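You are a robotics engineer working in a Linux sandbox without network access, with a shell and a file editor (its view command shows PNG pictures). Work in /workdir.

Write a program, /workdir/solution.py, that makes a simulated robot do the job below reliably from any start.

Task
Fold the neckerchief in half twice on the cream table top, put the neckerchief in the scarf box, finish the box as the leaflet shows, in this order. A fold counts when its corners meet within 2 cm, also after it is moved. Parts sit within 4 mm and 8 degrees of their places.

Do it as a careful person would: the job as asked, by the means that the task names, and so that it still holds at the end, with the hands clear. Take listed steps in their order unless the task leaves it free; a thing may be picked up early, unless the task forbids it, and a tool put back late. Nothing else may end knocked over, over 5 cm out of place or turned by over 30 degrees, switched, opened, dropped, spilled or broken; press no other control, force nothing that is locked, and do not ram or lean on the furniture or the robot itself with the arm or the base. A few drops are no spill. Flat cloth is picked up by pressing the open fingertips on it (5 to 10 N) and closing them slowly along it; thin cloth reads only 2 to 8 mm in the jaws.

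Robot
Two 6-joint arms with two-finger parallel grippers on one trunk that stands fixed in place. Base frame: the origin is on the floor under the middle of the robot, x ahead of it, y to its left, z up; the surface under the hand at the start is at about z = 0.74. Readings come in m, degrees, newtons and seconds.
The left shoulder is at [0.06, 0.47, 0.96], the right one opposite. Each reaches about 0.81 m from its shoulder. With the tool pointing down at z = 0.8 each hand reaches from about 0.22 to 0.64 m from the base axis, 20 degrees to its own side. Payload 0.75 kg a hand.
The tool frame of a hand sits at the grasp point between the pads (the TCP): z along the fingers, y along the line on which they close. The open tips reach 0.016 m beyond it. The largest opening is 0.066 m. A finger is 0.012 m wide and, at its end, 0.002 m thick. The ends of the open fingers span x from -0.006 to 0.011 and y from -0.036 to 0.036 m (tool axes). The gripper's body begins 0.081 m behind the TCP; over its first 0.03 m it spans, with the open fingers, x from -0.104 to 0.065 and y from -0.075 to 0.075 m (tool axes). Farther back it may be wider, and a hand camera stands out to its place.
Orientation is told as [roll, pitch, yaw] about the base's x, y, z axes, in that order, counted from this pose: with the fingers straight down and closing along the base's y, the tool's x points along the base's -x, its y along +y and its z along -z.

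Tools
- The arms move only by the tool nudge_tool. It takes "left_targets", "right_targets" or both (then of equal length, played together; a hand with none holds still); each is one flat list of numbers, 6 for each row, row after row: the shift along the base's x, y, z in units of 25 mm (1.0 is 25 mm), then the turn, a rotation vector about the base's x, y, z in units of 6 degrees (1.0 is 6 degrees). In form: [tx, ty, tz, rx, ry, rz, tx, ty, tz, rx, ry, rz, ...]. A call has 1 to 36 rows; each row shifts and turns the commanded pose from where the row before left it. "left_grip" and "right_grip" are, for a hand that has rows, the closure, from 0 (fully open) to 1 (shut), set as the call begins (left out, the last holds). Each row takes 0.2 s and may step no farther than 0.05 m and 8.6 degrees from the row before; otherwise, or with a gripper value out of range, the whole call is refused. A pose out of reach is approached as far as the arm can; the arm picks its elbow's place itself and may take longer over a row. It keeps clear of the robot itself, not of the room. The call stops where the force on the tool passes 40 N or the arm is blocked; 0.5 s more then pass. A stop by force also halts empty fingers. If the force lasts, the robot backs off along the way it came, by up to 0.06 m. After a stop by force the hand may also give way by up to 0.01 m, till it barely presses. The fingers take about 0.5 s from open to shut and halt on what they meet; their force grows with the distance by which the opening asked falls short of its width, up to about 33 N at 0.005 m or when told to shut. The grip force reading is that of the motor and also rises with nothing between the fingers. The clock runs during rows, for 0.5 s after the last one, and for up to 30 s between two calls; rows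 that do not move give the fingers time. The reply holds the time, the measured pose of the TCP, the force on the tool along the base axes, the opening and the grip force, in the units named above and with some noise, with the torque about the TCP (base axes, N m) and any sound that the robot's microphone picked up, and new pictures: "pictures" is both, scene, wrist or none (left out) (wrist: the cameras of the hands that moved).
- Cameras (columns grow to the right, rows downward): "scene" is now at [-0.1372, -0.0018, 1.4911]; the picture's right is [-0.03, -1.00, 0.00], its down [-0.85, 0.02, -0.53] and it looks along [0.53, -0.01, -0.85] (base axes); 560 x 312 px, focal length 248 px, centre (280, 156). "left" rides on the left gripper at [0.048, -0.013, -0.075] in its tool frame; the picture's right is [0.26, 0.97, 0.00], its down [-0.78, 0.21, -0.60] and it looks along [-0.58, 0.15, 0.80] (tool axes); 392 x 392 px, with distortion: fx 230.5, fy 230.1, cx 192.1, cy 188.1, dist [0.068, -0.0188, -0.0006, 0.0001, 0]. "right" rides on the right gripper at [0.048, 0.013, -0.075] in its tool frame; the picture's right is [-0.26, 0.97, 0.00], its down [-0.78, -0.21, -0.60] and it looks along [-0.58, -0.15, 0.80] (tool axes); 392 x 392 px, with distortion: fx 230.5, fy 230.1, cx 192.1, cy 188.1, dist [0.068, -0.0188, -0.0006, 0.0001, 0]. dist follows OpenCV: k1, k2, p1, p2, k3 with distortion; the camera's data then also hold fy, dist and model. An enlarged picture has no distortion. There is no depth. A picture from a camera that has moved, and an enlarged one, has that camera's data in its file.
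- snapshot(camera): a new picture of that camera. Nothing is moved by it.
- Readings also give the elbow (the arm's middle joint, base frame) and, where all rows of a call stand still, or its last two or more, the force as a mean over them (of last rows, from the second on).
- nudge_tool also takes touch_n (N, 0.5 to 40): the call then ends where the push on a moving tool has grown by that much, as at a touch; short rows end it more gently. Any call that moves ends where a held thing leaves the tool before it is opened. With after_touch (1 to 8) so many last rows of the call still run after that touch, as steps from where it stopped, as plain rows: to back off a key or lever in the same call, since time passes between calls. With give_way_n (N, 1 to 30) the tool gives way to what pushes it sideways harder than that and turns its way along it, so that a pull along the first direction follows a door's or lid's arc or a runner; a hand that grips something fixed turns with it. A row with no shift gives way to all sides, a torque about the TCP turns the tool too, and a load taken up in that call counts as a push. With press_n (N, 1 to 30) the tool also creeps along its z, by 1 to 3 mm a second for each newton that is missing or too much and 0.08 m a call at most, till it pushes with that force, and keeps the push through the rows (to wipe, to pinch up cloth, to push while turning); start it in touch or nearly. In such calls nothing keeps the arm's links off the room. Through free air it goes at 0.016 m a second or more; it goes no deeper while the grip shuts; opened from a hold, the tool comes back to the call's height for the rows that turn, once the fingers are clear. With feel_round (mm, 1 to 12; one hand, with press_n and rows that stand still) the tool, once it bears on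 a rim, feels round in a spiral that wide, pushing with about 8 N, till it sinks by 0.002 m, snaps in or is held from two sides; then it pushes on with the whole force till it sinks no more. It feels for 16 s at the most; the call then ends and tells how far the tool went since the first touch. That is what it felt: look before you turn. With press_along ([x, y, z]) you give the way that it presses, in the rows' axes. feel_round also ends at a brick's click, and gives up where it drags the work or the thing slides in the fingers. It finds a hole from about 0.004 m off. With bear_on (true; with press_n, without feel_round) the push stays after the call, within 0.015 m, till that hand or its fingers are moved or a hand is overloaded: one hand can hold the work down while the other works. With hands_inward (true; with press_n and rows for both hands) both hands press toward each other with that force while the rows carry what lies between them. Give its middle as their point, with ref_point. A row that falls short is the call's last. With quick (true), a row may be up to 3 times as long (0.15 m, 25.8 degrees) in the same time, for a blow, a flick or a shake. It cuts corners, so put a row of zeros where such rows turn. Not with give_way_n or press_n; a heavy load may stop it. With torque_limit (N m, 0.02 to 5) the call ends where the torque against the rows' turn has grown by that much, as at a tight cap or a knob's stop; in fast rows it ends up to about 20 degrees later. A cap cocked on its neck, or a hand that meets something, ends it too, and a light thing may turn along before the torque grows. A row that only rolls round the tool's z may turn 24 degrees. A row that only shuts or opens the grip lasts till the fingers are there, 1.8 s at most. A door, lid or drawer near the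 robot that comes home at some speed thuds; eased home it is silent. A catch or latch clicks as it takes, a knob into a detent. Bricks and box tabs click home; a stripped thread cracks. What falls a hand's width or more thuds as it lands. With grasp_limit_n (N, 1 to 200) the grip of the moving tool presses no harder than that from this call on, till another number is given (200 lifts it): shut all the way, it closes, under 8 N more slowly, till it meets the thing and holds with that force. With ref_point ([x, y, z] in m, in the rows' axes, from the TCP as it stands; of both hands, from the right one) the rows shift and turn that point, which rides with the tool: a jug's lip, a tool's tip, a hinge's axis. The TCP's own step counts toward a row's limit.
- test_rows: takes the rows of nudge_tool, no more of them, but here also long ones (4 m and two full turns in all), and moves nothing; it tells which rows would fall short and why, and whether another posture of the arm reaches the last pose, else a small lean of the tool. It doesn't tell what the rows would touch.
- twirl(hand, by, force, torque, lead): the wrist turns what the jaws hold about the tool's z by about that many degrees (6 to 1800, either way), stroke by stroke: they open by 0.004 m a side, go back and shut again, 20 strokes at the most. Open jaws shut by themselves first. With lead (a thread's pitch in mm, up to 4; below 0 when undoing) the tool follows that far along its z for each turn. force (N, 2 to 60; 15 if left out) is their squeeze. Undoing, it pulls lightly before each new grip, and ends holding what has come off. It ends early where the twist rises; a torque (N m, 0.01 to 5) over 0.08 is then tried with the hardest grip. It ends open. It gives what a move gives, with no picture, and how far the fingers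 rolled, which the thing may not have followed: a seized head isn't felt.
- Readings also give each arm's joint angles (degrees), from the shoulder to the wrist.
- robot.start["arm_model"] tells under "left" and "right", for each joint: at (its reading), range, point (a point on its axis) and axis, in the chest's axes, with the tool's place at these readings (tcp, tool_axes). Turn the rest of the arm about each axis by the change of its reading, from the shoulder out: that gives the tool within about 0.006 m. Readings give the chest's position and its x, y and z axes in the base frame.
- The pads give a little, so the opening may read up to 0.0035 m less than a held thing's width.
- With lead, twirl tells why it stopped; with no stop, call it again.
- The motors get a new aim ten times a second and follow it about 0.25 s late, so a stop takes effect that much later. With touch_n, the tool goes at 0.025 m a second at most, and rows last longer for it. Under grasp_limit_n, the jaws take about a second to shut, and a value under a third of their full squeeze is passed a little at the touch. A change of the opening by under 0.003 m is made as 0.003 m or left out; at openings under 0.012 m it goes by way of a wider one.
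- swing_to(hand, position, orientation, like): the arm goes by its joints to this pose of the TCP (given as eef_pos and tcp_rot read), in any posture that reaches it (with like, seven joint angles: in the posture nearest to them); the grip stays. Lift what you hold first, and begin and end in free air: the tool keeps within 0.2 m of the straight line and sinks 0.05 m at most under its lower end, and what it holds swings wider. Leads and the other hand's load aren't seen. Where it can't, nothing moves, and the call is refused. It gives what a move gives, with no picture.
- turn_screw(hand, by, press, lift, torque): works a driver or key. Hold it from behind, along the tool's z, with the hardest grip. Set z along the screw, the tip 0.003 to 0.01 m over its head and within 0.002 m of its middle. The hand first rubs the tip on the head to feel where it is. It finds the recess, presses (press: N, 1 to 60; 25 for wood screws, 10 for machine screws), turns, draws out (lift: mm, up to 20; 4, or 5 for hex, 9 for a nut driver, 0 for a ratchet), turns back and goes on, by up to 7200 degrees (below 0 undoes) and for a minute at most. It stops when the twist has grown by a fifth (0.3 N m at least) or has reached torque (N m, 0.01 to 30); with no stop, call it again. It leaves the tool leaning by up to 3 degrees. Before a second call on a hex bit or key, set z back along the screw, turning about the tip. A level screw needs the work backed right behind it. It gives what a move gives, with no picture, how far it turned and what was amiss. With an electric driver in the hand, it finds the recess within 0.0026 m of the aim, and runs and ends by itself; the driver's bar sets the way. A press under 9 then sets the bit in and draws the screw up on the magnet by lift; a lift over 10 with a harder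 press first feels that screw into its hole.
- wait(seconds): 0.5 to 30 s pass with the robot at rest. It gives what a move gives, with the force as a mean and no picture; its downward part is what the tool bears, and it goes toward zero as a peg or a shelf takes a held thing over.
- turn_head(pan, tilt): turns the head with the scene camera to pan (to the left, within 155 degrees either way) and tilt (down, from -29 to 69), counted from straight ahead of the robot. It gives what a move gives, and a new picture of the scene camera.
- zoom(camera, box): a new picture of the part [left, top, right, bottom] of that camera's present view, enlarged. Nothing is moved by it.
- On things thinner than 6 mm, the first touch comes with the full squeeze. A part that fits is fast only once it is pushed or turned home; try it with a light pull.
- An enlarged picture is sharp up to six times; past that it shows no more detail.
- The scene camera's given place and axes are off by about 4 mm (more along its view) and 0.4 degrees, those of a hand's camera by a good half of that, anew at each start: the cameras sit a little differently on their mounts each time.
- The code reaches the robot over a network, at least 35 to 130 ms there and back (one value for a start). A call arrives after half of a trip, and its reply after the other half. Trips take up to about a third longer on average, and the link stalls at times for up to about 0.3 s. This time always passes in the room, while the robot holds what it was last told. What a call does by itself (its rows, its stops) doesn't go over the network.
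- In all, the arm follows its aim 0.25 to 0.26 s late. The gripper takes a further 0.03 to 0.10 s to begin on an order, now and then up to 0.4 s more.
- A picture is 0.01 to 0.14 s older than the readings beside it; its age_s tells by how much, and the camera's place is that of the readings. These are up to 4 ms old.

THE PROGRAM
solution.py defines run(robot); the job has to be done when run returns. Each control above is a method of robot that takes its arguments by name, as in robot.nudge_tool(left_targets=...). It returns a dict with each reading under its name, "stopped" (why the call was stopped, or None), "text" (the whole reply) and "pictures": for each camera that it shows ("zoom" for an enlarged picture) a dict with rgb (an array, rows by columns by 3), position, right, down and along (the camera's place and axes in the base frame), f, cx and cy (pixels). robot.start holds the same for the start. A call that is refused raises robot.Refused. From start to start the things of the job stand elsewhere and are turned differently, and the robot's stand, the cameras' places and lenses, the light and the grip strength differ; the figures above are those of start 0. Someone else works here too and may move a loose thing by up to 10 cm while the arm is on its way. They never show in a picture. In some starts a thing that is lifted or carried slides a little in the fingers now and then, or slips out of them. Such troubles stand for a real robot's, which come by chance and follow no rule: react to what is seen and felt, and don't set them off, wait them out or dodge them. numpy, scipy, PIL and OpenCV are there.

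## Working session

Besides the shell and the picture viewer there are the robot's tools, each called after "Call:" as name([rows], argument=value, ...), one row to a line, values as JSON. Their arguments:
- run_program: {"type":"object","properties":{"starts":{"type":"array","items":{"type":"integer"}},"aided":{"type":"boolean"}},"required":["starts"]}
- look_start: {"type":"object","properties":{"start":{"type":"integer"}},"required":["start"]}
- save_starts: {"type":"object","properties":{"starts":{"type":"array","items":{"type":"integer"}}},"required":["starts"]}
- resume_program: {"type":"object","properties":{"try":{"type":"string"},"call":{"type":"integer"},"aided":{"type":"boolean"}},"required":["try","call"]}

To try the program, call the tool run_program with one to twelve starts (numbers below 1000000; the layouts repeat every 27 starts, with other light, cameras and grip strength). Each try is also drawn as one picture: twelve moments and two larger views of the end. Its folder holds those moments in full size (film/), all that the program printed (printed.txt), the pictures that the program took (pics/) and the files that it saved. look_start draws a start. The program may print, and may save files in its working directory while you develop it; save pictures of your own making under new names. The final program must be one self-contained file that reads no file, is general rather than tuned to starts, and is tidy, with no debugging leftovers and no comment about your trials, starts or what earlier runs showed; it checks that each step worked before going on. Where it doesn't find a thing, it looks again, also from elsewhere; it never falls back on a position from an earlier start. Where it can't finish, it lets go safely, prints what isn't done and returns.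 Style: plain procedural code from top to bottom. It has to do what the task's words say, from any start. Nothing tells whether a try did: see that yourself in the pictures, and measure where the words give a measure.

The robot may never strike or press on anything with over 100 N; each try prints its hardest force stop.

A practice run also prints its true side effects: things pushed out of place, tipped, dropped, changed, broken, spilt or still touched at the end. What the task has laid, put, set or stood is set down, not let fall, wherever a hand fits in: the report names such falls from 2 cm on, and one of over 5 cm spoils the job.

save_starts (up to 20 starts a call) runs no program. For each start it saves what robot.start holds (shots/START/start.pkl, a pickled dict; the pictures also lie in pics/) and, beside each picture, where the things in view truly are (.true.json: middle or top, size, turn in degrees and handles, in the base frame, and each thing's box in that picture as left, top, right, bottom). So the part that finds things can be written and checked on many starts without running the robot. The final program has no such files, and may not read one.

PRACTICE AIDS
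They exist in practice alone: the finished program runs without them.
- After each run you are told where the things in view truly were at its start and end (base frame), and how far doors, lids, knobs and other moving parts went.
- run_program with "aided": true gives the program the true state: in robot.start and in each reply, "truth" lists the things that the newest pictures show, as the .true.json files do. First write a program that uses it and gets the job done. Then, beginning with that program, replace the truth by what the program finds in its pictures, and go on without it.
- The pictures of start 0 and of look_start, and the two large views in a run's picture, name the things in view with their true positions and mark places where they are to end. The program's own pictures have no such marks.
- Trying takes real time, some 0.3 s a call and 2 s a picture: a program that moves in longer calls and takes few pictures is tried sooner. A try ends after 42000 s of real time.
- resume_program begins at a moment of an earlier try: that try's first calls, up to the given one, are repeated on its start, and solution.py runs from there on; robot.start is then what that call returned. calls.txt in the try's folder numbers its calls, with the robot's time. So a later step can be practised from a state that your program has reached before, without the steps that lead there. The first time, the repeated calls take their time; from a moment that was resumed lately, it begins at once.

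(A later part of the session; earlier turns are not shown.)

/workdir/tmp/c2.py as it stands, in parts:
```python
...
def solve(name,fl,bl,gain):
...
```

```bash
cd /workdir; cat > dev/p1_core.py <<'E'
"""Folds the neckerchief twice, packs it and five small gifts into the scarf box, and puts the lid on.

All lengths are in metres in the base frame and all angles in degrees, joint angles (radians) apart.
"""
import cv2
import numpy as np
from scipy.ndimage import map_coordinates
from scipy.optimize import least_squares
from scipy.spatial import ConvexHull
from scipy.spatial.transform import Rotation

HANDS = ("left", "right")
SIDE = {"left": 1, "right": -1}
OTHER = {"left": "right", "right": "left"}
JOINTS = [0, 1, 3, 4, 5, 6]                 # the third of the seven readings is no joint
UP = np.array([0.0, 0.0, 1.0])
FINGERS_DOWN = np.diag([-1.0, 1.0, -1.0])
TIP = 0.016                                 # fingertips beyond the TCP
JAWS = 0.066                                # widest opening

W = {}                                      # the robot, its last reply and all that has been measured


class Trouble(Exception):
    """A step that cannot be finished."""


# ---------------------------------------------------------------- geometry

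def unit(v):
    v = np.asarray(v, float)
    return v / max(np.linalg.norm(v), 1e-12)


def dist(a, b):
    return float(np.linalg.norm(np.asarray(a, float) - np.asarray(b, float)))


def wrap(angle, period=360.0):
    return (angle + period / 2) % period - period / 2


def heading(angle):
    return np.array([np.cos(np.radians(angle)), np.sin(np.radians(angle))])


def bearing(v):
    return float(np.degrees(np.arctan2(v[1], v[0])))


def turn(rotvec):
    return cv2.Rodrigues(np.asarray(rotvec, float))[0]


def turn_of(matrix):
    return Rotation.from_matrix(matrix).as_rotvec()


def frame(position, rotation=None):
    T = np.eye(4)
    T[:3, 3] = position
    if rotation is not None:
        T[:3, :3] = rotation
    return T


def apply(T, points):
    return np.asarray(points, float) @ T[:3, :3].T + T[:3, 3]


def shifted(T, by):
    return frame(T[:3, 3] + by, T[:3, :3])


def above(xy, height):
    """The point that lies `height` over the table at xy."""
    return np.array([xy[0], xy[1], W["table"] + height])


def flat_frame(place, height=0.0):
    """The frame of a thing that lies level at place = (x, y, yaw)."""
    return frame(above(place, height), turn(UP * np.radians(place[2])))


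def tool_pose(point, yaw, lean=0.0, toward=None, depth=TIP):
    """The TCP pose that has the point `depth` along the fingers at `point`.

    The jaws close across the direction `yaw`; the fingers lean by `lean` toward the direction `toward`.
    """
    axis = np.append(heading((yaw if toward is None else toward) - 90), 0)
    R = turn(axis * np.radians(lean)) @ turn(UP * np.radians(yaw)) @ FINGERS_DOWN
    return frame(np.asarray(point, float) - depth * R[:, 2], R)


def between(A, B, t):
    R = turn(t * turn_of(B[:3, :3] @ A[:3, :3].T)) @ A[:3, :3]
    return frame(A[:3, 3] * (1 - t) + B[:3, 3] * t, R)


def gap(A, B):
    """The distance and the angle between two poses."""
    return dist(A[:3, 3], B[:3, 3]), float(np.degrees(np.linalg.norm(turn_of(B[:3, :3] @ A[:3, :3].T))))


# ---------------------------------------------------------------- the arms

def load_arms(start):
    chest = np.array(start["chest position"])
    for hand in HANDS:
        model = start["arm_model"][hand]
        W[hand] = {
            "at": np.radians(model["at"])[JOINTS],
            "range": np.radians(model["range"])[JOINTS],
            "axes": np.array([unit(model["axis"][j]) for j in JOINTS]),
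            "points": np.array(model["point"])[JOINTS] + chest,
            "tool": frame(model["tcp"] + chest, Rotation.from_matrix(np.array(model["tool_axes"]).T).as_matrix()),
            "offsets": np.zeros(6),         # true joint angles minus their readings
            "mount": np.eye(4),             # true place of the hand's camera, from its given one
        }


def chain(hand, q):
    """The tool pose at the joint angles q, with each joint's axis and a point on it."""
    arm, T, axes, points = W[hand], np.eye(4), [], []
    for axis, point, angle in zip(arm["axes"], arm["points"], q - arm["at"]):
        axes.append(T[:3, :3] @ axis)
        points.append(apply(T, point))
        R = turn(axis * angle)
        T = T @ frame(point - R @ point, R)
    return T @ arm["tool"], np.array(axes), np.array(points)


def shoulder(hand):
    return W[hand]["points"][1]


def outward(hand, point):
    """The direction from the hand's shoulder to a point."""
    return bearing(np.asarray(point)[:2] - shoulder(hand)[:2])


def solve_arm(hand, goal, seed=None, margin=3.0):
    """True joint angles, elbow up, that give the pose; None if the arm cannot take it."""
    if seed is None:
        waist = np.radians(outward(hand, goal[:3, 3] - 0.2 * goal[:3, 2])) * W[hand]["axes"][0][2]
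        q = np.array([waist, 0.3, 1.4, 0.0, 1.2, 0.0])
        T, axes, _ = chain(hand, q)
        x = turn(np.cross(goal[:3, 2], T[:3, 2])) @ goal[:3, 0]
        q[5] = np.arctan2(np.cross(T[:3, 0], x) @ axes[5], T[:3, 0] @ x)
    else:
        q = np.array(seed)
    for _ in range(40):
        T, axes, points = chain(hand, q)
        error = np.r_[goal[:3, 3] - T[:3, 3], 0.2 * turn_of(goal[:3, :3] @ T[:3, :3].T)]
        if np.linalg.norm(error) < 2e-5:
            break
        J = np.vstack([np.cross(axes, T[:3, 3] - points).T, 0.2 * axes.T])
        step = np.linalg.solve(J.T @ J + 1e-5 * np.eye(6), J.T @ error)
        q += step * min(1.0, 0.3 / np.abs(step).max())
    else:
        return None
    if seed is None:
        q[5] = wrap(q[5], 2 * np.pi)
    low, high = W[hand]["range"].T
    room = np.radians(margin)
    if (q < low + room).any() or (q > high - room).any():
        return None
    if q[2] < np.radians(20) + room or q[2] > np.radians(155) or q[4] < np.radians(12) or abs(q[3]) > np.radians(100):
        return None                         # stretched, folded up, or close to a wrist flip
    return q


def reaches(hand, *poses, margin=3.0):
    """Whether the arm can pass through these poses, one after the other."""
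    q = None
    for T in poses:
        q = solve_arm(hand, T, q, margin)
        if q is None:
            return False
    return True


def read_joints(hand, reply=None):
    return np.radians((reply or W["reply"])[hand + "_joint angles"])[JOINTS]


def read_pose(hand, reply=None):
    reply = reply or W["reply"]
    R = Rotation.from_euler("xyz", reply[hand + "_tcp_rot"], degrees=True).as_matrix()
    return frame(reply[hand + "_eef_pos"], R @ FINGERS_DOWN)


def correction(hand, q, offsets):
    """What takes a pose as read at the joint readings q to the true one."""
    return chain(hand, q + offsets)[0] @ np.linalg.inv(chain(hand, q)[0])


def pose(hand):
    """The true pose of the TCP."""
    return correction(hand, read_joints(hand), W[hand]["offsets"]) @ read_pose(hand)


def tips(hand):
    return apply(pose(hand), [0, 0, TIP])


def opening(hand):
    return W["reply"][hand + "_grip_width"]


# ---------------------------------------------------------------- moving

def nudge(rows, grips=None, **options):
    """One call of nudge_tool. rows: for each hand (n, 6) steps in metres and radians; grips: openings."""
    scale = np.array([1 / 0.025] * 3 + [np.degrees(1) / 6] * 3)
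    for hand, steps in rows.items():
        options[hand + "_targets"] = (np.asarray(steps, float) * scale).ravel().tolist()
    for hand, width in (grips or {}).items():
        options[hand + "_grip"] = float(np.clip(1 - width / JAWS, 0, 1))
    W["reply"] = W["robot"].nudge_tool(**options)
    return W["reply"]


def still(hands, count=1, grips=None, **options):
    return nudge({hand: np.zeros((count, 6)) for hand in hands}, grips, **options)


def play(postures, rest=0, grips=None, **options):
    """Takes the arms through true joint angles, one set a row, and then rests for some rows."""
    rows = {}
    for hand, path in postures.items():
        poses = [chain(hand, q - W[hand]["offsets"])[0] for q in path]
        poses.insert(0, chain(hand, read_joints(hand))[0])
        poses = [frame(T[:3, 3], T[:3, :3]) for T in poses]
        poses[0][:3, 3] += read_pose(hand)[:3, 3] - poses[0][:3, 3]
        rows[hand] = [np.r_[B[:3, 3] - A[:3, 3], turn_of(B[:3, :3] @ A[:3, :3].T)] for A, B in zip(poses, poses[1:])]
        rows[hand] += [np.zeros(6)] * rest
    count = len(next(iter(rows.values())))
    calls = -(-count // 36)
    for k, part in enumerate(np.array_split(np.arange(count), calls)):
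        chosen = {key: value for key, value in options.items() if key != "pictures" or k == calls - 1}
        reply = nudge({hand: [steps[i] for i in part] for hand, steps in rows.items()}, grips, **chosen)
        if reply["stopped"]:
            break
    return reply


def posture(hand):
    return read_joints(hand) + W[hand]["offsets"]


def glide(paths, step=0.03, **options):
    """Moves each hand along straight lines through its list of poses; the hands keep time."""
    now = {hand: pose(hand) for hand in paths}
    postures = {hand: [posture(hand)] for hand in paths}
    for goals in zip(*paths.values()):
        gaps = [gap(now[hand], goal) for hand, goal in zip(paths, goals)]
        count = int(np.ceil(max(max(d / step, a / 7.0, 0.01) for d, a in gaps)))
        for hand, goal in zip(paths, goals):
            for i in range(1, count + 1):
                q = solve_arm(hand, between(now[hand], goal, i / count), postures[hand][-1], margin=-3.0)
                if q is None:
                    raise Trouble(f"the {hand} arm cannot follow its path")
                postures[hand].append(q)
            now[hand] = goal
    return play({hand: path[1:] for hand, path in postures.items()}, **options)


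def swing(goals, step=0.04, **options):
    """Moves the hands by their joints to these poses, never lower on the way than at the lower end."""
    ends = {}
    for hand, goal in goals.items():
        ends[hand] = solve_arm(hand, goal, margin=0.0)
        if ends[hand] is None:
            raise Trouble(f"the {hand} arm cannot reach {np.round(goal[:3, 3], 2)}")
    t = np.linspace(0, 1, 25)[:, None]
    count = 1
    for hand, end in ends.items():
        poses = [chain(hand, q)[0] for q in posture(hand) * (1 - t) + end * t]
        pace = max(max(d / step, a / 7.5) for d, a in map(gap, poses, poses[1:]))
        count = max(count, int(np.ceil(pace * 24)))
    postures = {}
    for hand, end in ends.items():
        t = np.linspace(0, 1, count + 1)[1:, None]
        floor = min(pose(hand)[2, 3], goals[hand][2, 3])
        postures[hand] = []
        for q in posture(hand) * (1 - t) + end * t:
            T = chain(hand, q)[0]
            raised = solve_arm(hand, shifted(T, UP * (floor - T[2, 3])), q, -3.0) if T[2, 3] < floor else None
            postures[hand].append(q if raised is None else raised)
    return play(postures, **options)


def settle(goals, within=0.002, tries=3, **options):
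    """Corrects what sag and friction have left between the hands and their goals."""
    for _ in range(tries):
        off = [hand for hand in goals if gap(pose(hand), goals[hand])[0] > within]
        if not off:
            break
        glide({hand: [goals[hand]] for hand in off}, step=0.01, rest=1, **options)


def rest_pose(hand):
    return tool_pose(shoulder(hand) + [0.24, 0.2 * SIDE[hand], 0.06], 0)


def park(*hands, **options):
    """Takes the hands up and out to the sides, where they hide nothing from the head camera."""
    hands = [hand for hand in hands if gap(pose(hand), rest_pose(hand))[0] > 0.03]
    low = {hand: [shifted(pose(hand), UP * (W["table"] + 0.13 - tips(hand)[2]))]
           for hand in hands if tips(hand)[2] < W["table"] + 0.11}
    low = {hand: path for hand, path in low.items() if reaches(hand, pose(hand), *path, margin=-3.0)}
    if low:
        glide(low)
    if hands:
        swing({hand: rest_pose(hand) for hand in hands}, **options)


# ---------------------------------------------------------------- the cameras

def given_frame(picture):
    axes = np.stack([picture["right"], picture["down"], picture["along"]], 1)
    return frame(picture["position"], Rotation.from_matrix(axes).as_matrix())


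def view_of(picture, camera):
    """A picture together with the true place of its camera."""
    view = {"rgb": picture["rgb"], "camera": camera, "given": given_frame(picture), "dist": picture.get("dist"),
            "f": np.array([picture["f"], picture.get("fy", picture["f"])]),
            "centre": np.array([picture["cx"], picture["cy"]])}
    if camera != "scene":
        view["q"] = read_joints(camera)
        view["tool"] = pose(camera)
        view["opening"] = opening(camera)
    view["T"] = camera_frame(view, W[camera])
    return view


def camera_frame(view, errors):
    T = view["given"] @ errors["mount"]
    return T if view["camera"] == "scene" else correction(view["camera"], view["q"], errors["offsets"]) @ T


def distort(view, xy):
    if view["dist"] is None:
        return xy
    k1, k2, p1, p2, k3 = view["dist"]
    x, y = xy[..., 0], xy[..., 1]
    r = np.minimum(x * x + y * y, 2.5)
    gain = 1 + k1 * r + k2 * r ** 2 + k3 * r ** 3
    return np.stack([x * gain + 2 * p1 * x * y + p2 * (r + 2 * x * x),
                     y * gain + p1 * (r + 2 * y * y) + 2 * p2 * x * y], -1)


def project(view, points, T=None):
    """Pixel coordinates of points; the middle of the first pixel is (0.5, 0.5)."""
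    T = view["T"] if T is None else T
    local = (np.asarray(points, float) - T[:3, 3]) @ T[:3, :3]
    return distort(view, local[..., :2] / np.maximum(local[..., 2:], 1e-3)) * view["f"] + view["centre"]


def rays(view, pixels):
    seen = (np.asarray(pixels, float) - view["centre"]) / view["f"]
    xy = seen.copy()
    for _ in range(6):
        xy += seen - distort(view, xy)
    return np.concatenate([xy, np.ones_like(xy[..., :1])], -1) @ view["T"][:3, :3].T


def on_level(view, pixels, height):
    """Where the rays through these pixels pass at `height` over the table."""
    way, eye = rays(view, pixels), view["T"][:3, 3]
    return eye + way * ((W["table"] + height - eye[2]) / np.minimum(way[..., 2:], -1e-3))


def sample(image, pixels):
    return map_coordinates(image, [pixels[..., 1] - 0.5, pixels[..., 0] - 0.5], order=1, mode="nearest")


def in_picture(view, pixels, border=1):
    rows, columns = view["rgb"].shape[:2]
    return ((pixels > border) & (pixels < np.array([columns, rows]) - border)).all(-1)


def look():
    W["overview"] = view_of(W["robot"].snapshot(camera="scene")["pictures"]["scene"], "scene")
    return W["overview"]


def look_at(points, border=0.02):
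    """An enlarged picture from the head camera that shows these points and a border round them."""
    wide = W["overview"]
    points = np.atleast_2d(points)
    pixels = project(wide, np.vstack([points + d for d in np.vstack([np.eye(3), -np.eye(3)]) * border]))
    size = np.array(wide["rgb"].shape[1::-1])
    half = size / 2 * np.clip((np.ptp(pixels, axis=0) / size).max(), 1 / 6, 0.9)
    middle = np.clip((pixels.min(0) + pixels.max(0)) / 2, half, size - half)
    box = np.round(np.r_[middle - half, middle + half]).astype(int).tolist()
    return view_of(W["robot"].zoom(camera="scene", box=box)["pictures"]["zoom"], "scene")


def hand_view(hand):
    """The picture that came with the last reply, or a new one."""
    pictures = W["reply"]["pictures"]
    return view_of((pictures if hand in pictures else W["robot"].snapshot(camera=hand)["pictures"])[hand], hand)


def plan_of(view, low, high, height, cell):
    """The picture redrawn from above at `height` over the table: rows go with x, columns with y."""
    x, y = np.meshgrid(np.arange(low[0], high[0], cell), np.arange(low[1], high[1], cell), indexing="ij")
    pixels = project(view, np.stack([x, y, np.full_like(x, W["table"] + height)], -1))
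    where = (pixels - 0.5).astype(np.float32)
    return cv2.remap(view["rgb"], where[..., 0], where[..., 1], cv2.INTER_LINEAR), in_picture(view, pixels)


def learn_tint(view):
    """Notes the colour of the cream table top in this camera: colours are told relative to it."""
    rgb, seen = plan_of(view, (0.25, -0.6), (0.7, 0.6), 0.0, 0.005)
    colours = rgb[seen].astype(float)
    light = colours[:, 1] > 0.7 * np.percentile(colours[:, 1], 90)
    W[view["camera"]]["tint"] = np.median(colours[light], 0)


def colour(view, rgb=None, blur=0.8):
    """Redness, blueness and lightness (logarithms; the table top has zero of each)."""
    rgb = cv2.GaussianBlur((view["rgb"] if rgb is None else rgb).astype(np.float32), (0, 0), blur)
    tint = W[view["camera"]]["tint"]
    r, g, b = np.moveaxis(np.log(rgb / tint + 0.04), -1, 0) - np.log(1.04)
    return r - g, b - g, np.maximum(np.maximum(r, g), b)


def navy(view, rgb=None):
    red, blue, light = colour(view, rgb)
    return (blue - red > 0.4) & (red < 0.05) & (blue > 0.25) & (light < -0.1)
E
cat > dev/p2_calib.py <<'E'


# ---------------------------------------------------------------- box and lid, and calibration on them

def block(length, width, low, high):
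    return np.array([[x * length / 2, y * width / 2, z] for z in (low, high)
                     for x, y in ((1, 1), (-1, 1), (-1, -1), (1, -1))])


BOX_HIGH, LID_HIGH = 0.040, 0.022
SHAPES = {"box": block(0.308, 0.248, 0.0, BOX_HIGH), "lid": block(0.318, 0.258, 0.0, LID_HIGH)}


def find_carton(name, view):
    """The rough place (x, y, yaw of the long side) of the box or the lid, or None."""
    shape, cell, low = SHAPES[name], 0.003, np.array([0.1, -0.95])
    rgb, seen = plan_of(view, low, (0.8, 0.95), shape[-1, 2], cell)
    red, blue, _ = colour(view, rgb)
    cloth = cv2.morphologyEx(((red > 0.8) & (blue > -0.2)).astype(np.uint8), cv2.MORPH_CLOSE, np.ones((9, 9)))
    dark = (navy(view, rgb) & seen & (cloth == 0)).astype(np.uint8)
    count, labels = cv2.connectedComponents(cv2.dilate(dark, np.ones((11, 11))))
    best = None
    for k in range(1, count):
        cells = np.argwhere((labels == k) & (dark > 0)).astype(np.float32)
        if len(cells) < 200:
            continue
        middle, sides, angle = cv2.minAreaRect(cells)
        hollow = len(cells) < 0.5 * sides[0] * sides[1]
        misfit = np.abs(np.sort(sides)[::-1] * cell - 2 * shape[0, :2]).max()
        if hollow == (name == "box") and misfit < 0.06 and (best is None or misfit < best[0]):
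            best = misfit, np.r_[low + np.array(middle) * cell, wrap(angle + 90 * (sides[0] < sides[1]), 180)]
    return None if best is None else best[1]


def outline_edges(view, corners, reach, T=None):
    """Points where the picture steps from navy to light, sought within `reach` pixels of a block's outline.

    Each row: the edge's two corners, the share of the way between them, the pixel and the outward normal.
    """
    T = view["T"] if T is None else T
    if "edges" not in view:
        red, blue, _ = colour(view)
        view["edges"] = blue - red, view["rgb"] @ np.array([0.6, 0.4, 0.0]) / W[view["camera"]]["tint"][1]
    blueness, lightness = view["edges"]
    local = (corners - T[:3, 3]) @ T[:3, :3]
    hull = ConvexHull(local[:, :2] / np.maximum(local[:, 2:], 1e-3), qhull_options="QJ").vertices
    share, along = np.linspace(0.04, 0.96, 24)[:, None], np.arange(-reach - 3, reach + 3.01, 0.5)
    found = []
    for a, b in zip(hull, np.roll(hull, -1)):
        if dist(corners[a], corners[b]) < 0.1:
            continue
        points = corners[a] * (1 - share) + corners[b] * share
        pixels = project(view, points, T)
        tangent = project(view, points + 1e-3 * (corners[b] - corners[a]), T) - pixels
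        normal = tangent[:, ::-1] * [1, -1] / np.maximum(np.linalg.norm(tangent, axis=1, keepdims=True), 1e-9)
        lines = pixels[:, None] + normal[:, None] * along[:, None]
        blue, light, inside = sample(blueness, lines), sample(lightness, lines), in_picture(view, lines)
        fits = (blue[:, :-12] > 0.35) & (abs(blue[:, 12:]) < 0.25) & (light[:, 12:] > 0.4)
        rise = (light[:, 7:-5] - light[:, 5:-7]) * (fits & inside[:, :-12] & inside[:, 12:])
        for i in np.flatnonzero(rise.max(1) > 0.06):
            j = rise[i].argmax() + 6
            profile = light[i, j - 5:j + 6]
            profile = np.clip((profile - profile[0]) / max(profile[-1] - profile[0], 0.05), -0.3, 1.3)
            edge = along[j + 5] - (profile[1:] + profile[:-1]).sum() / 4
            found.append([a, b, share[i, 0], *(pixels[i] + normal[i] * edge), *normal[i]])
    return np.array(found).reshape(-1, 7)


def edge_misses(view, corners, edges, T=None):
    points = corners[edges[:, 0].astype(int)] * (1 - edges[:, 2:3]) + corners[edges[:, 1].astype(int)] * edges[:, 2:3]
    return ((project(view, points, T) - edges[:, 3:5]) * edges[:, 5:]).sum(1)


def carton_corners(name, place, table=None):
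    return apply(flat_frame(place, 0.0 if table is None else table - W["table"]), SHAPES[name])


def locate_carton(name):
    """The exact place of the box or the lid on the table, from the head camera; None if it isn't seen."""
    place = find_carton(name, look())
    if place is None:
        return None, None
    view = look_at(carton_corners(name, place), 0.04)
    for reach in (25, 12, 5, 3):
        edges = outline_edges(view, carton_corners(name, place), reach)
        if len(edges) < 30:
            return None, None
        place = least_squares(lambda p: edge_misses(view, carton_corners(name, p), edges), place,
                              loss="soft_l1", f_scale=reach / 8, x_scale=[1e-3, 1e-3, 0.3]).x
    return place, view


def nudged(T, x):
    return T @ frame(x[3:], turn(x[:3]))


def match_outline(view, corners):
    """Edge points of a block in a hand's picture whose camera place is only roughly known."""
    x, spread = np.zeros(6), np.array([0.05] * 3 + [0.01] * 3)
    for reach in (35, 25, 15, 8, 4, 3):
        edges = outline_edges(view, corners, reach, nudged(view["T"], x))
        if len(edges) < 20:
            return None
        x = least_squares(lambda x: np.r_[edge_misses(view, corners, edges, nudged(view["T"], x)),
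                                          x / spread * reach / 8], x, loss="soft_l1", f_scale=reach / 10).x
    return edges if np.median(abs(edge_misses(view, corners, edges, nudged(view["T"], x)))) < 0.4 else None


def aimed_pose(hand, target, yaw, lean, distance):
    """A pose whose camera, from that distance, has the target in the part of its picture that the fingers leave free."""
    R = tool_pose(np.zeros(3), yaw, lean)[:3, :3]
    sight = R @ unit([-0.35, 0.09 * SIDE[hand], 0.98])
    return frame(target - distance * sight - R @ [0.048, -0.013 * SIDE[hand], -0.075], R)


def survey_poses(hand, target):
    """Eight unlike postures from which the hand's camera sees the target."""
    poses = []
    for yaw, lean in ((-100, 15), (-70, -15), (-35, 15), (0, -10), (20, 20), (45, -20), (75, 25), (100, -10)):
        for distance, less in ((0.36, 0), (0.32, 0), (0.36, 10), (0.32, 10), (0.36, -10), (0.3, 20), (0.3, -20)):
            T = aimed_pose(hand, target, yaw * SIDE[hand], lean - less, distance)
            x, y, z = T[:3, 3]
            if 0.16 < x < 0.55 and y * SIDE[hand] > 0.1 and z > W["table"] + 0.16 and reaches(hand, T):
                poses.append(T)
                break
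    return poses


def adjust(views):
    """Fits the joint offsets, the cameras' mounts, the table's height and both cartons' places to the views."""
    mount = [0.004] * 3 + [0.0025] * 3
    spread = np.r_[[0.015, 0.012, 0.015, 0.04, 0.04, 0.06] * 2, mount * 2, [0.007] * 3 + [0.005] * 3,
                   [0.02, 0.02, 3.0] * 2, 0.01]
    start = np.r_[np.zeros(30), W["box"], W["lid"], W["table"]]

    def unpack(z):
        x = start + z * spread
        errors = {"left": {"offsets": x[0:6], "mount": nudged(np.eye(4), x[12:18])},
                  "right": {"offsets": x[6:12], "mount": nudged(np.eye(4), x[18:24])},
                  "scene": {"mount": nudged(np.eye(4), x[24:30])}}
        return errors, {"box": x[30:33], "lid": x[33:36]}, x[36]

    def misses(z):
        errors, places, table = unpack(z)
        corners = {name: carton_corners(name, place, table) for name, place in places.items()}
        return np.concatenate([edge_misses(view, corners[name], edges, camera_frame(view, errors[view["camera"]]))
                               for view, name, edges in views] + [0.6 * z])

    z = np.zeros(len(start))
    for reach in (4, 3, None):
        z = least_squares(misses, z, loss="soft_l1", f_scale=0.5, max_nfev=15).x
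        errors, places, table = unpack(z)
        if reach:
            views = [(view, name, outline_edges(view, carton_corners(name, places[name], table), reach,
                                                camera_frame(view, errors[view["camera"]])))
                     for view, name in {(id(view), name): (view, name) for view, _, _ in views for name in places}.values()]
    for camera, found in errors.items():
        W[camera].update(found)
    W.update(places, table=table)
    return float(np.median(abs(misses(z)))), sum(len(edges) for _, _, edges in views)


def calibrate():
    """Looks at the box and the lid with all three cameras, and from that finds how the readings are off."""
    target = {"left": "lid", "right": "box"}
    for attempt in range(4):
        park(*HANDS)
        head = W["robot"].turn_head(pan=(0, 0, 6, -6)[attempt], tilt=(44, 48, 50, 50)[attempt])
        learn_tint(view_of(head["pictures"]["scene"], "scene"))
        views = []
        for name in SHAPES:
            place, view = locate_carton(name)
            if place is not None:
                W[name] = place
                views.append((view, name, outline_edges(view, carton_corners(name, place), 6)))
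        if len(views) < 2:
            continue
        tours = {hand: survey_poses(hand, above(W[target[hand]], 0.02)) for hand in HANDS}
        seen = {hand: 0 for hand in HANDS}
        for k in range(max(map(len, tours.values()))):
            goals = {hand: tour[k] for hand, tour in tours.items() if k < len(tour)}
            swing(goals, rest=3, pictures="wrist", grips={hand: JAWS for hand in goals})
            for hand in goals:
                view, name = hand_view(hand), target[hand]
                if k == 0:
                    learn_tint(view)
                edges = match_outline(view, carton_corners(name, W[name]))
                if edges is not None:
                    views.append((view, name, edges))
                    seen[hand] += 1
        park(*HANDS)
        again = {name: locate_carton(name)[0] for name in SHAPES}
        if any(place is None or dist(place[:2], W[name][:2]) > 0.002 for name, place in again.items()):
            continue
        if min(seen.values()) < 5:
            continue
        miss, count = adjust(views)
        note("calibrated", seen, miss, count)
        if miss < 0.4 and count > 500:
            look()
            return
    raise Trouble("the box and the lid were not seen clearly")
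E
cat > dev/p8_dev.py <<'E'


# ======== development only
import pickle, base64, zlib, time
np.set_printoptions(precision=3, suppress=True, linewidth=200)
LOG = open("log.txt", "w")
CALLS = [0]
def note(*a):
    print("%.0f #%d" % (W["reply"]["time_s"], CALLS[0]), *a, file=LOG, flush=True)
class Tap:
    def __init__(self, robot): self._r = robot; self.start = robot.start; self.Refused = robot.Refused
    def __getattr__(self, name):
        def call(**kw):
            r = getattr(self._r, name)(**kw); CALLS[0] += 1
            if r.get("truth"):
                for t in r["truth"]: TRUTH[t["name"] + ("" if "centre" in t else " top")] = t
            if r.get("stopped") and "as much as was asked" not in r["stopped"] or "short" in r["text"]:
                note("!!", name, r.get("stopped"), [l for l in r["text"].split("\n") if "short" in l])
            for l in r["text"].split("\n"):
                if "sound" in l or "hear" in l: note("~~", l)
            return r
        return call
TRUTH = {}
def mark(name):
    pickle.dump(({k: v for k, v in W.items() if k != "robot"}, CALLS[0]), open("mark_%s.pkl" % name, "wb"))
    note("MARK", name, CALLS[0])
def dump(name, obj):
    pickle.dump((obj, {k: v for k, v in W.items() if k != "robot"}, dict(TRUTH)), open("%03d_%s.pkl" % (CALLS[0], name), "wb"))
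def begin(robot):
    if STATE:
        state, n = pickle.loads(zlib.decompress(base64.b64decode(STATE)))
        W.update(state); W["robot"] = Tap(robot); CALLS[0] = n
        if "left_eef_pos" in robot.start: W["reply"] = robot.start
        return False
    W.update(robot=Tap(robot), reply=robot.start, table=0.74, scene={"mount": np.eye(4)})
    load_arms(robot.start)
    return True
E
cat > dev/build.py <<'E'
"""build.py main_file [mark.pkl] : concatenates dev/p*.py + main into solution.py"""
import sys,glob,zlib,base64,pickle
parts=sorted(glob.glob('/workdir/dev/p[1-7]*.py'))+['/workdir/dev/p8_dev.py']
src=''.join(open(p).read() for p in parts)
st=None
if len(sys.argv)>2:
    b=open(sys.argv[2],'rb').read(); s,n=pickle.loads(b); print('resume at call',n)
    st=base64.b64encode(zlib.compress(b)).decode()
src+='STATE = %r\n'%st+open(sys.argv[1]).read()
compile(src,'solution.py','exec')
open('/workdir/solution.py','w').write(src)
E
cat > dev/m_cal.py <<'E'
def run(robot):
    begin(robot)
    t=time.process_time()
    calibrate()
    note('cpu',time.process_time()-t)
    mark('cal')
    note('table',W['table'],'box',W['box'],'lid',W['lid'])
    note('true',[(t['centre'],t['yaw']) for n,t in TRUTH.items() if n in('scarf box','scarf box lid')])
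    for h in HANDS: note(h,np.degrees(W[h]['offsets']),W[h]['mount'][:3,3]*1e3)
    note(W['scene']['mount'][:3,3]*1e3,np.degrees(turn_of(W['scene']['mount'][:3,:3])))
    c=TRUTH['neckerchief']['centre']
    dump('cloth',look_at([c],0.17))
    for h in HANDS:
        T=tool_pose(above(W['box' if h=='right' else 'lid'][:2]+([0.1,0.0] if h=='right' else [0,0]),0.08),0)
        swing({h:shifted(T,UP*.05)}); glide({h:[T]},rest=3,pictures='wrist'); dump(h,hand_view(h))
E
python3 dev/build.py dev/m_cal.py
```

```text
(no output)
```

Call:
run_program(starts=[1,3,21,20], aided=true)

```text
start 1: the program crashed; ended at 12 s after 17 calls; force stops 0; side effects: none; picture: runs/011_start1/film.png
truly, at the start (base frame, m): neckerchief middle [0.411, -0.02, 0.761], its own corners [[0.378, 0.086, 0.741], [0.364, -0.036, 0.741], [0.48, -0.151, 0.741], [0.441, 0.03, 0.741]], 25% lying open; cream table top top [0.56, 0.0, 0.74], turned -90.0 degrees; scarf box top [0.359, -0.385, 0.744], turned -90.0 degrees; scarf box lid middle [0.38, 0.41, 0.766], turned -95.0 degrees; scent bottle middle [0.721, 0.333, 0.756], turned -116.0 degrees; cedar block middle [0.661, 0.289, 0.755], turned 177.0 degrees; ring case middle [0.594, 0.123, 0.755], turned 52.0 degrees; guest soap middle [0.64, -0.383, 0.754], turned 91.0 degrees; lip balm middle [0.58, -0.354, 0.754], turned -31.0 degrees
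truly, at the end (base frame, m): neckerchief middle [0.411, -0.02, 0.761], its own corners [[0.378, 0.086, 0.741], [0.364, -0.036, 0.741], [0.48, -0.151, 0.741], [0.441, 0.03, 0.741]], 25% lying open; cream table top top [0.56, 0.0, 0.74], turned -90.0 degrees; scarf box top [0.359, -0.385, 0.744], turned -90.0 degrees; scarf box lid middle [0.38, 0.41, 0.766], turned -95.0 degrees; scent bottle middle [0.721, 0.333, 0.756], turned -116.0 degrees; cedar block middle [0.661, 0.289, 0.755], turned 177.0 degrees; ring case middle [0.594, 0.123, 0.755], turned 52.0 degrees; guest soap middle [0.64, -0.383, 0.754], turned 91.0 degrees; lip balm middle [0.58, -0.354, 0.754], turned -31.0 degrees; scarf box middle [0.39, -0.385, 0.76], turned -90.0 degrees
Traceback (most recent call last):
  File "solution.py", line 678, in run
    calibrate()
    ~~~~~~~~~^^
  File "solution.py", line 636, in calibrate
    raise Trouble("the box and the lid were not seen clearly")
<run_path>.Trouble: the box and the lid were not seen clearly

start 3: the program crashed; ended at 10 s after 13 calls; force stops 0; side effects: none; picture: runs/011_start3/film.png
truly, at the start (base frame, m): neckerchief middle [0.424, -0.053, 0.758], its own corners [[0.427, 0.051, 0.741], [0.36, -0.06, 0.741], [0.418, -0.197, 0.741], [0.545, -0.014, 0.743]], 24% lying open; cream table top top [0.56, 0.0, 0.74], turned -90.0 degrees; scarf box top [0.359, -0.385, 0.744], turned -90.0 degrees; scarf box lid middle [0.39, 0.458, 0.766], turned -3.0 degrees; scent bottle middle [0.447, 0.209, 0.756], turned -179.0 degrees; cedar block middle [0.602, 0.135, 0.755], turned 47.0 degrees; ring case middle [0.545, 0.248, 0.755], turned -84.0 degrees; guest soap middle [0.658, -0.32, 0.754], turned 150.0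 degrees; lip balm middle [0.594, -0.331, 0.754], turned -82.0 degrees; scarf box middle [0.39, -0.385, 0.76], turned -90.0 degrees
truly, at the end (base frame, m): neckerchief middle [0.424, -0.053, 0.758], its own corners [[0.427, 0.051, 0.741], [0.36, -0.06, 0.741], [0.418, -0.197, 0.741], [0.545, -0.014, 0.743]], 24% lying open; cream table top top [0.56, 0.0, 0.74], turned -90.0 degrees; scarf box top [0.359, -0.385, 0.744], turned -90.0 degrees; scarf box lid middle [0.39, 0.458, 0.766], turned -3.0 degrees; scent bottle middle [0.447, 0.209, 0.756], turned -179.0 degrees; cedar block middle [0.602, 0.135, 0.755], turned 47.0 degrees; ring case middle [0.545, 0.248, 0.755], turned -84.0 degrees; guest soap middle [0.658, -0.32, 0.754], turned 150.0 degrees; lip balm middle [0.594, -0.331, 0.754], turned -82.0 degrees; scarf box middle [0.39, -0.385, 0.76], turned -90.0 degrees
Traceback (most recent call last):
  File "solution.py", line 678, in run
    calibrate()
    ~~~~~~~~~^^
  File "solution.py", line 636, in calibrate
    raise Trouble("the box and the lid were not seen clearly")
<run_path>.Trouble: the box and the lid were not seen clearly

start 21: the program crashed; ended at 12 s after 17 calls; force stops 0; side effects: none; picture: runs/011_start21/film.png
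truly, at the start (base frame, m): neckerchief middle [0.412, -0.065, 0.755], its own corners [[0.407, 0.045, 0.741], [0.358, -0.07, 0.741], [0.384, -0.244, 0.741], [0.459, -0.046, 0.741]], 25% lying open; cream table top top [0.51, -0.05, 0.74], turned -90.0 degrees; scarf box top [0.435, -0.434, 0.744], turned -92.0 degrees; scarf box lid middle [0.468, 0.404, 0.766], turned -121.0 degrees; scent bottle middle [0.482, 0.057, 0.756], turned 108.0 degrees; cedar block middle [0.583, 0.143, 0.755], turned 22.0 degrees; ring case middle [0.27, 0.011, 0.755], turned 49.0 degrees; guest soap middle [0.584, -0.133, 0.754], turned 171.0 degrees; lip balm middle [0.52, -0.274, 0.754], turned -65.0 degrees; scarf box middle [0.466, -0.435, 0.76], turned -92.0 degrees
truly, at the end (base frame, m): neckerchief middle [0.412, -0.065, 0.755], its own corners [[0.407, 0.045, 0.741], [0.358, -0.07, 0.741], [0.384, -0.244, 0.741], [0.459, -0.046, 0.741]], 25% lying open; cream table top top [0.51, -0.05, 0.74], turned -90.0 degrees; scarf box top [0.435, -0.434, 0.744], turned -92.0 degrees; scarf box lid middle [0.468, 0.404, 0.766], turned -121.0 degrees; scent bottle middle [0.482, 0.057, 0.756], turned 108.0 degrees; cedar block middle [0.583, 0.143, 0.755], turned 22.0 degrees; ring case middle [0.27, 0.011, 0.755], turned 49.0 degrees; guest soap middle [0.584, -0.133, 0.754], turned 171.0 degrees; lip balm middle [0.52, -0.274, 0.754], turned -65.0 degrees; scarf box middle [0.466, -0.435, 0.76], turned -92.0 degrees
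Traceback (most recent call last):
  File "solution.py", line 678, in run
    calibrate()
    ~~~~~~~~~^^
  File "solution.py", line 636, in calibrate
    raise Trouble("the box and the lid were not seen clearly")
<run_path>.Trouble: the box and the lid were not seen clearly

start 20: the program crashed; ended at 10 s after 17 calls; force stops 0; side effects: none; picture: runs/011_start20/film.png
truly, at the start (base frame, m): neckerchief middle [0.428, 0.032, 0.76], its own corners [[0.415, 0.115, 0.743], [0.373, 0.008, 0.741], [0.386, -0.129, 0.741], [0.496, 0.055, 0.741]], 27% lying open; cream table top top [0.56, 0.1, 0.74], turned -90.0 degrees; scarf box top [0.359, -0.285, 0.744], turned -90.0 degrees; scarf box lid middle [0.421, 0.566, 0.766], turned -165.0 degrees; scent bottle middle [0.587, 0.306, 0.756], turned 173.0 degrees; cedar block middle [0.67, 0.2, 0.755], turned 121.0 degrees; ring case middle [0.598, 0.201, 0.755], turned 86.0 degrees; guest soap middle [0.607, -0.321, 0.754], turned 163.0 degrees; lip balm middle [0.608, -0.086, 0.754], turned 79.0 degrees; scarf box middle [0.39, -0.285, 0.76], turned -90.0 degrees; leaflet middle [0.798, -0.207, 0.873], turned -89.0 degrees
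truly, at the end (base frame, m): neckerchief middle [0.428, 0.032, 0.76], its own corners [[0.415, 0.115, 0.743], [0.373, 0.008, 0.741], [0.386, -0.129, 0.741], [0.496, 0.055, 0.741]], 27% lying open; cream table top top [0.56, 0.1, 0.74], turned -90.0 degrees; scarf box top [0.359, -0.285, 0.744], turned -90.0 degrees; scarf box lid middle [0.421, 0.566, 0.766], turned -165.0 degrees; scent bottle middle [0.587, 0.306, 0.756], turned 173.0 degrees; cedar block middle [0.67, 0.2, 0.755], turned 121.0 degrees; ring case middle [0.598, 0.201, 0.755], turned 86.0 degrees; guest soap middle [0.607, -0.321, 0.754], turned 163.0 degrees; lip balm middle [0.608, -0.086, 0.754], turned 79.0 degrees
Traceback (most recent call last):
  File "solution.py", line 678, in run
    calibrate()
    ~~~~~~~~~^^
  File "solution.py", line 636, in calibrate
    raise Trouble("the box and the lid were not seen clearly")
<run_path>.Trouble: the box and the lid were not seen clearly
```

```bash
cd /workdir; tail -n 20 runs/011_*/log.txt
```

```text
==> runs/011_start1/log.txt <==

==> runs/011_start20/log.txt <==

==> runs/011_start21/log.txt <==

==> runs/011_start3/log.txt <==
```

```bash
cd /workdir; cat > dev/off.py <<'E'
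"""offline helper: from off import *"""
import glob,pickle,json,sys
for _p in sorted(glob.glob('/workdir/dev/p[1-7]*.py')): exec(compile(open(_p).read(),_p,'exec'))
np.set_printoptions(precision=3,suppress=True,linewidth=200)
def note(*a): print(*a)
def mark(*a): pass
def dump(*a): pass
def loadpic(base):
    p=json.load(open(base+'.json')); p['rgb']=cv2.imread(base+'.png')[...,::-1].copy()
    for k in('position','right','down','along'): p[k]=np.array(p[k])
    return p
def start(s):
    d=pickle.load(open(f'/workdir/shots/{s}/start.pkl','rb'))
    W.update(reply=d,table=.74,scene={'mount':np.eye(4)}); load_arms(d)
    v=view_of(d['pictures']['scene'],'scene'); learn_tint(v); W['overview']=v
    T={t['name']:t for t in json.load(open(f'/workdir/shots/{s}/pics/000_scene.true.json'))['things'] if 'centre' in t}
    return v,T
def load(f):
    obj,st,T=pickle.load(open(f,'rb')); W.update(st); return obj,T
def montage(path,ims,cols,sc=1):
    ims=[cv2.resize(np.ascontiguousarray(i),None,fx=sc,fy=sc,interpolation=cv2.INTER_AREA if sc<1 else cv2.INTER_CUBIC) if sc!=1 else i for i in ims]
    ims=[np.dstack([i]*3) if i.ndim==2 else i for i in ims]
    H=max(i.shape[0] for i in ims); Wd=max(i.shape[1] for i in ims)
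    ims=[cv2.copyMakeBorder(np.ascontiguousarray(i),0,H-i.shape[0]+2,0,Wd-i.shape[1]+2,0) for i in ims]
    while len(ims)%cols: ims.append(ims[0]*0)
    cv2.imwrite(path,np.vstack([np.hstack(ims[i:i+cols]) for i in range(0,len(ims),cols)])[...,::-1])
E
cat > tmp/t1.py <<'E'
import sys; sys.path.insert(0,'dev')
from off import *
ims=[]
for s in (1,3,20,21):
    start(s)
    f=sorted(glob.glob(f'runs/011_start{s}/pics/*_scene.png'))[1][:-4]
    v=view_of(loadpic(f),'scene'); learn_tint(v)
    print(s,W['scene']['tint'],find_carton('box',v),find_carton('lid',v))
    rgb,seen=plan_of(v,(.1,-.95),(.8,.95),.04,.003)
    r,b,l=colour(v,rgb); m=navy(v,rgb)
    o=rgb.copy(); o[m]=(0,255,255); ims+= [rgb,o]
montage('tmp/a.png',ims,2)
E
python3 tmp/t1.py
```

```text
1 [193. 168. 127.] None [ 0.374  0.409 -4.764]
3 [196. 176. 137.] None None
20 [187. 163. 127.] None [  0.424   0.571 -75.44 ]
21 [163. 146. 118.] None [  0.46    0.392 -30.7  ]
```

View /workdir/tmp/a.png

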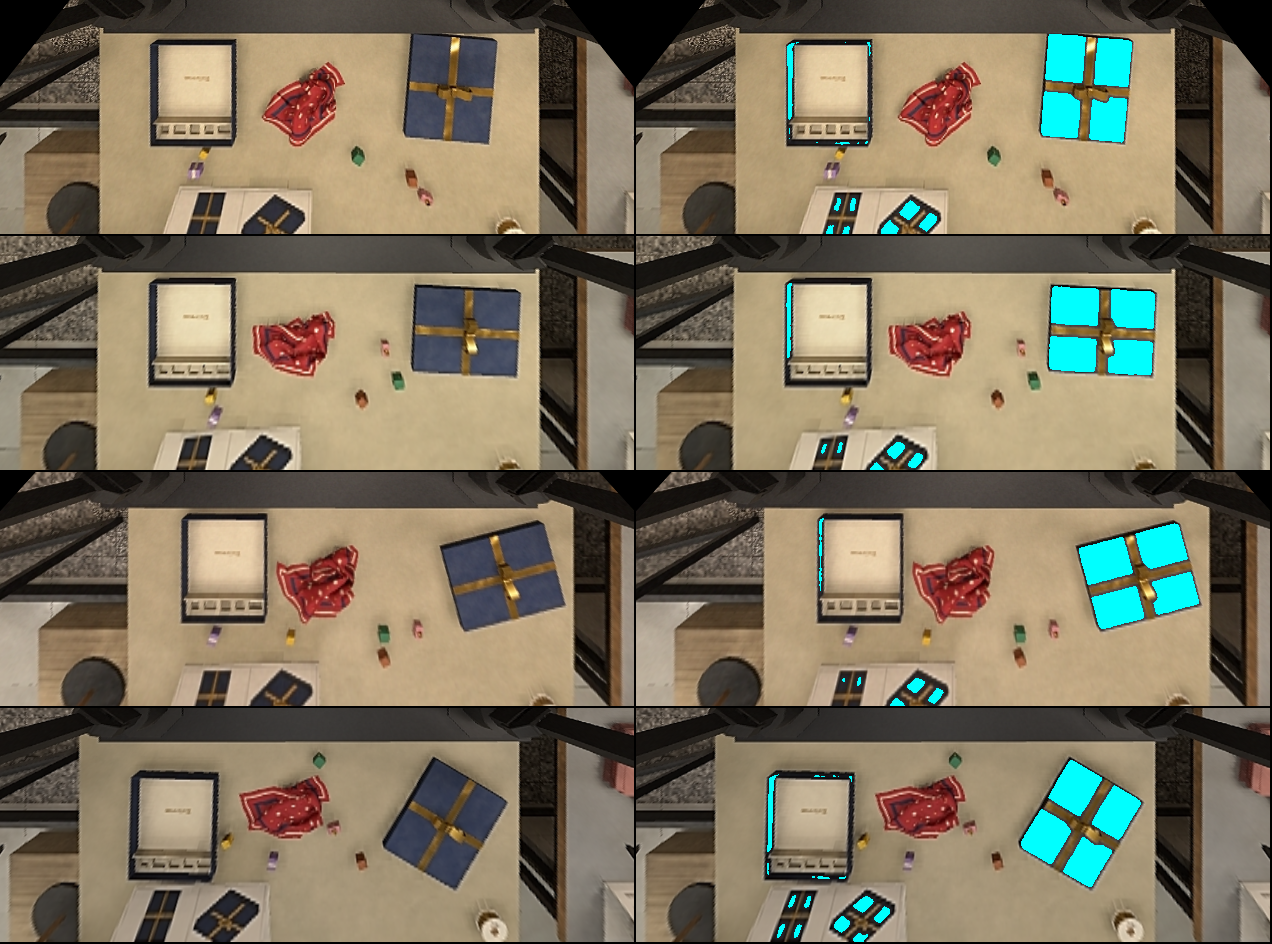

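```bash
cd /workdir; python3 - <<'E'
import re
s=open('dev/p2_calib.py').read()
a=s.index('def find_carton'); b=s.index('def outline_edges')
s=s[:a]+'''def find_carton(name, view):
    """The rough place (x, y, yaw of the long side) of the box or the lid, or None."""
    half, cell, low = SHAPES[name][0, :2], 0.005, np.array([0.0, -1.0])
    rgb, seen = plan_of(view, low, (0.95, 1.0), SHAPES[name][-1, 2], cell)
    dark = navy(view, rgb) if name == "lid" else np.clip(-colour(view, rgb, 0.5)[2] - 0.2, 0, 1)
    dark = np.where(seen, dark, 0.3).astype(np.float32)
    grid = np.stack(np.mgrid[-48:49, -48:49], -1) * cell
    best = (0.45, None)
    for yaw in range(-90, 90, 3):
        out = (abs(grid @ np.array([heading(yaw), heading(yaw + 90)]).T) - half).max(-1)
        around = (out > 0.012) & (out < 0.025) if name == "lid" else (out > 0.02) & (out < 0.03)
        parts = ([(out < -0.003, 1.0), (around, -1.0)] if name == "lid" else
                 [((out > -0.008) & (out < 0.002), 1.0), (out < -0.03, -1.0), (around, -0.3)])
        pattern = sum(weight * part / part.sum() for part, weight in parts).astype(np.float32)
        score = cv2.filter2D(dark, -1, pattern)
        at = np.unravel_index(score.argmax(), score.shape)
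        if score[at] > best[0]:
            best = score[at], np.r_[low + np.array(at) * cell, yaw]
    return best[1]


'''+s[b:]
s=s.replace('''fits = (blue[:, :-12] > 0.35) & (abs(blue[:, 12:]) < 0.25) & (light[:, 12:] > 0.4)''',
'''fits = (light[:, :-12] < 0.6 * light[:, 12:]) & (abs(blue[:, 12:]) < 0.25) & (light[:, 12:] > 0.4)
        if view["camera"] != "scene":       # the black fingers are no carton
            fits &= blue[:, :-12] > 0.3''')
open('dev/p2_calib.py','w').write(s)
E
cat > tmp/t1.py <<'E'
import sys,time; sys.path.insert(0,'dev')
from off import *
t=time.time()
for s in range(40):
    v,T=start(s); o=[]
    for n,tn in (('box','scarf box'),('lid','scarf box lid')):
        p=find_carton(n,v)
        o.append(None if p is None or tn not in T else np.r_[(p[:2]-T[tn]['centre'][:2])*1e3,wrap(p[2]-T[tn]['yaw']-90,180)].round().astype(int).tolist())
    print(s,o,end=' | ')
print(time.time()-t)
E
python3 tmp/t1.py; python3 dev/build.py dev/m_cal.py
```

```text
0 [[-10, 15, 0], [-7, 4, 0]] | 1 [None, [-5, 0, -1]] | 2 [[-10, 0, 0], [-5, -19, 0]] | 3 [[0, 10, 0], [5, -3, 0]] | 4 [[0, 0, 0], [3, -6, 0]] | 5 [[-15, 10, 0], [-15, 1, 1]] | 6 [[-5, 15, 0], [-2, 3, 0]] | 7 [[-5, 10, 0], [-3, 0, 0]] | 8 [None, [1, 2, 1]] | 9 [[-15, 0, 0], [4, -1, 1]] | 10 [[-5, 10, 0], [-6, -4, 2]] | 11 [[-5, 5, 0], [-1, 2, -1]] | 12 [[0, 10, 0], [-1, -1, 0]] | 13 [[-15, 10, 0], [-11, 2, -1]] | 14 [[-10, 5, 0], [-5, -7, -1]] | 15 [[-5, 5, 0], [5, -5, -2]] | 16 [[-5, 0, 0], [4, -12, 0]] | 17 [[-10, 5, 0], [-5, -7, 1]] | 18 [[-25, 0, 0], [-16, -19, -1]] | 19 [[-10, 5, 0], [-6, -2, -1]] | 20 [[-5, 10, 0], [4, 4, 0]] | 21 [[-16, 10, -1], [-8, -14, 1]] | 22 [[-15, 5, 0], [-5, -8, 0]] | 23 [[-20, 5, 0], [-9, -12, 1]] | 24 [[5, 5, 0], [5, -2, 2]] | 25 [[-20, 15, 0], [-9, -3, -2]] | 26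 [[-5, 5, 0], [3, -3, -1]] | 27 [[-5, 10, 0], [8, 4, 0]] | 28 [[0, 5, 0], [5, -5, -1]] | 29 [[-10, 0, 0], [-5, -8, 0]] | 30 [[-20, 10, 0], [-10, -8, 0]] | 31 [[-5, 5, 0], [3, -1, 0]] | 32 [[-15, 15, 0], [0, 6, 1]] | 33 [[-10, 15, 0], [-2, -2, 0]] | 34 [[-15, 15, 0], [-18, 0, 0]] | 35 [[-10, 5, 0], [-4, -13, 1]] | 36 [[-5, 10, 0], [4, 4, 1]] | 37 [[-15, 0, 0], [-11, -4, -1]] | 38 [None, [-1, -3, -1]] | 39 [[-5, 15, 0], [4, 9, 0]] | 15.191287517547607
```

Call:
run_program(starts=[1], aided=true)

```text
start 1: the program ran to its end; ended at 49 s after 25 calls; force stops 0; side effects: none; picture: runs/012_start1/film.png
truly, at the start (base frame, m): neckerchief middle [0.411, -0.02, 0.761], its own corners [[0.378, 0.086, 0.741], [0.364, -0.036, 0.741], [0.48, -0.151, 0.741], [0.441, 0.03, 0.741]], 25% lying open; cream table top top [0.56, 0.0, 0.74], turned -90.0 degrees; scarf box top [0.359, -0.385, 0.744], turned -90.0 degrees; scarf box lid middle [0.38, 0.41, 0.766], turned -95.0 degrees; scent bottle middle [0.721, 0.333, 0.756], turned -116.0 degrees; cedar block middle [0.661, 0.289, 0.755], turned 177.0 degrees; ring case middle [0.594, 0.123, 0.755], turned 52.0 degrees; guest soap middle [0.64, -0.383, 0.754], turned 91.0 degrees; lip balm middle [0.58, -0.354, 0.754], turned -31.0 degrees
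truly, at the end (base frame, m): neckerchief middle [0.411, -0.02, 0.761], its own corners [[0.378, 0.086, 0.741], [0.364, -0.036, 0.741], [0.48, -0.151, 0.741], [0.441, 0.03, 0.741]], 25% lying open; cream table top top [0.56, 0.0, 0.74], turned -90.0 degrees; scarf box top [0.359, -0.385, 0.744], turned -90.0 degrees; scarf box lid middle [0.38, 0.41, 0.766], turned -95.0 degrees; scent bottle middle [0.721, 0.333, 0.756], turned -116.0 degrees; cedar block middle [0.661, 0.289, 0.755], turned 177.0 degrees; ring case middle [0.594, 0.123, 0.755], turned 52.0 degrees; guest soap middle [0.64, -0.383, 0.754], turned 91.0 degrees; lip balm middle [0.58, -0.354, 0.754], turned -31.0 degrees; scarf box middle [0.39, -0.385, 0.76], turned -90.0 degrees; leaflet middle [0.802, -0.232, 0.873], turned -91.0 degrees
```

```bash
cd /workdir; tail -n 20 runs/012_*/log.txt
```

```text
34 #19 calibrated {'left': 8, 'right': 8} 0.16886847427715443 1342
34 #20 cpu 6.949626907
34 #20 MARK cal 20
34 #20 table 0.7420958096730529 box [ 0.389 -0.38   0.33 ] lid [ 0.374  0.414 -4.461]
34 #20 true [([0.38, 0.41, 0.766], -95.0), ([0.39, -0.385, 0.76], -90.0)]
34 #20 left [-0.723 -0.225  0.187  0.78   1.646  0.175] [-0.43   0.9    0.129]
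34 #20 right [ 0.447  0.067 -0.571  0.778  1.314  2.352] [-0.227  0.856 -1.521]
34 #20 [-2.913 -0.858 -5.795] [ 0.085  0.039 -0.438]
```

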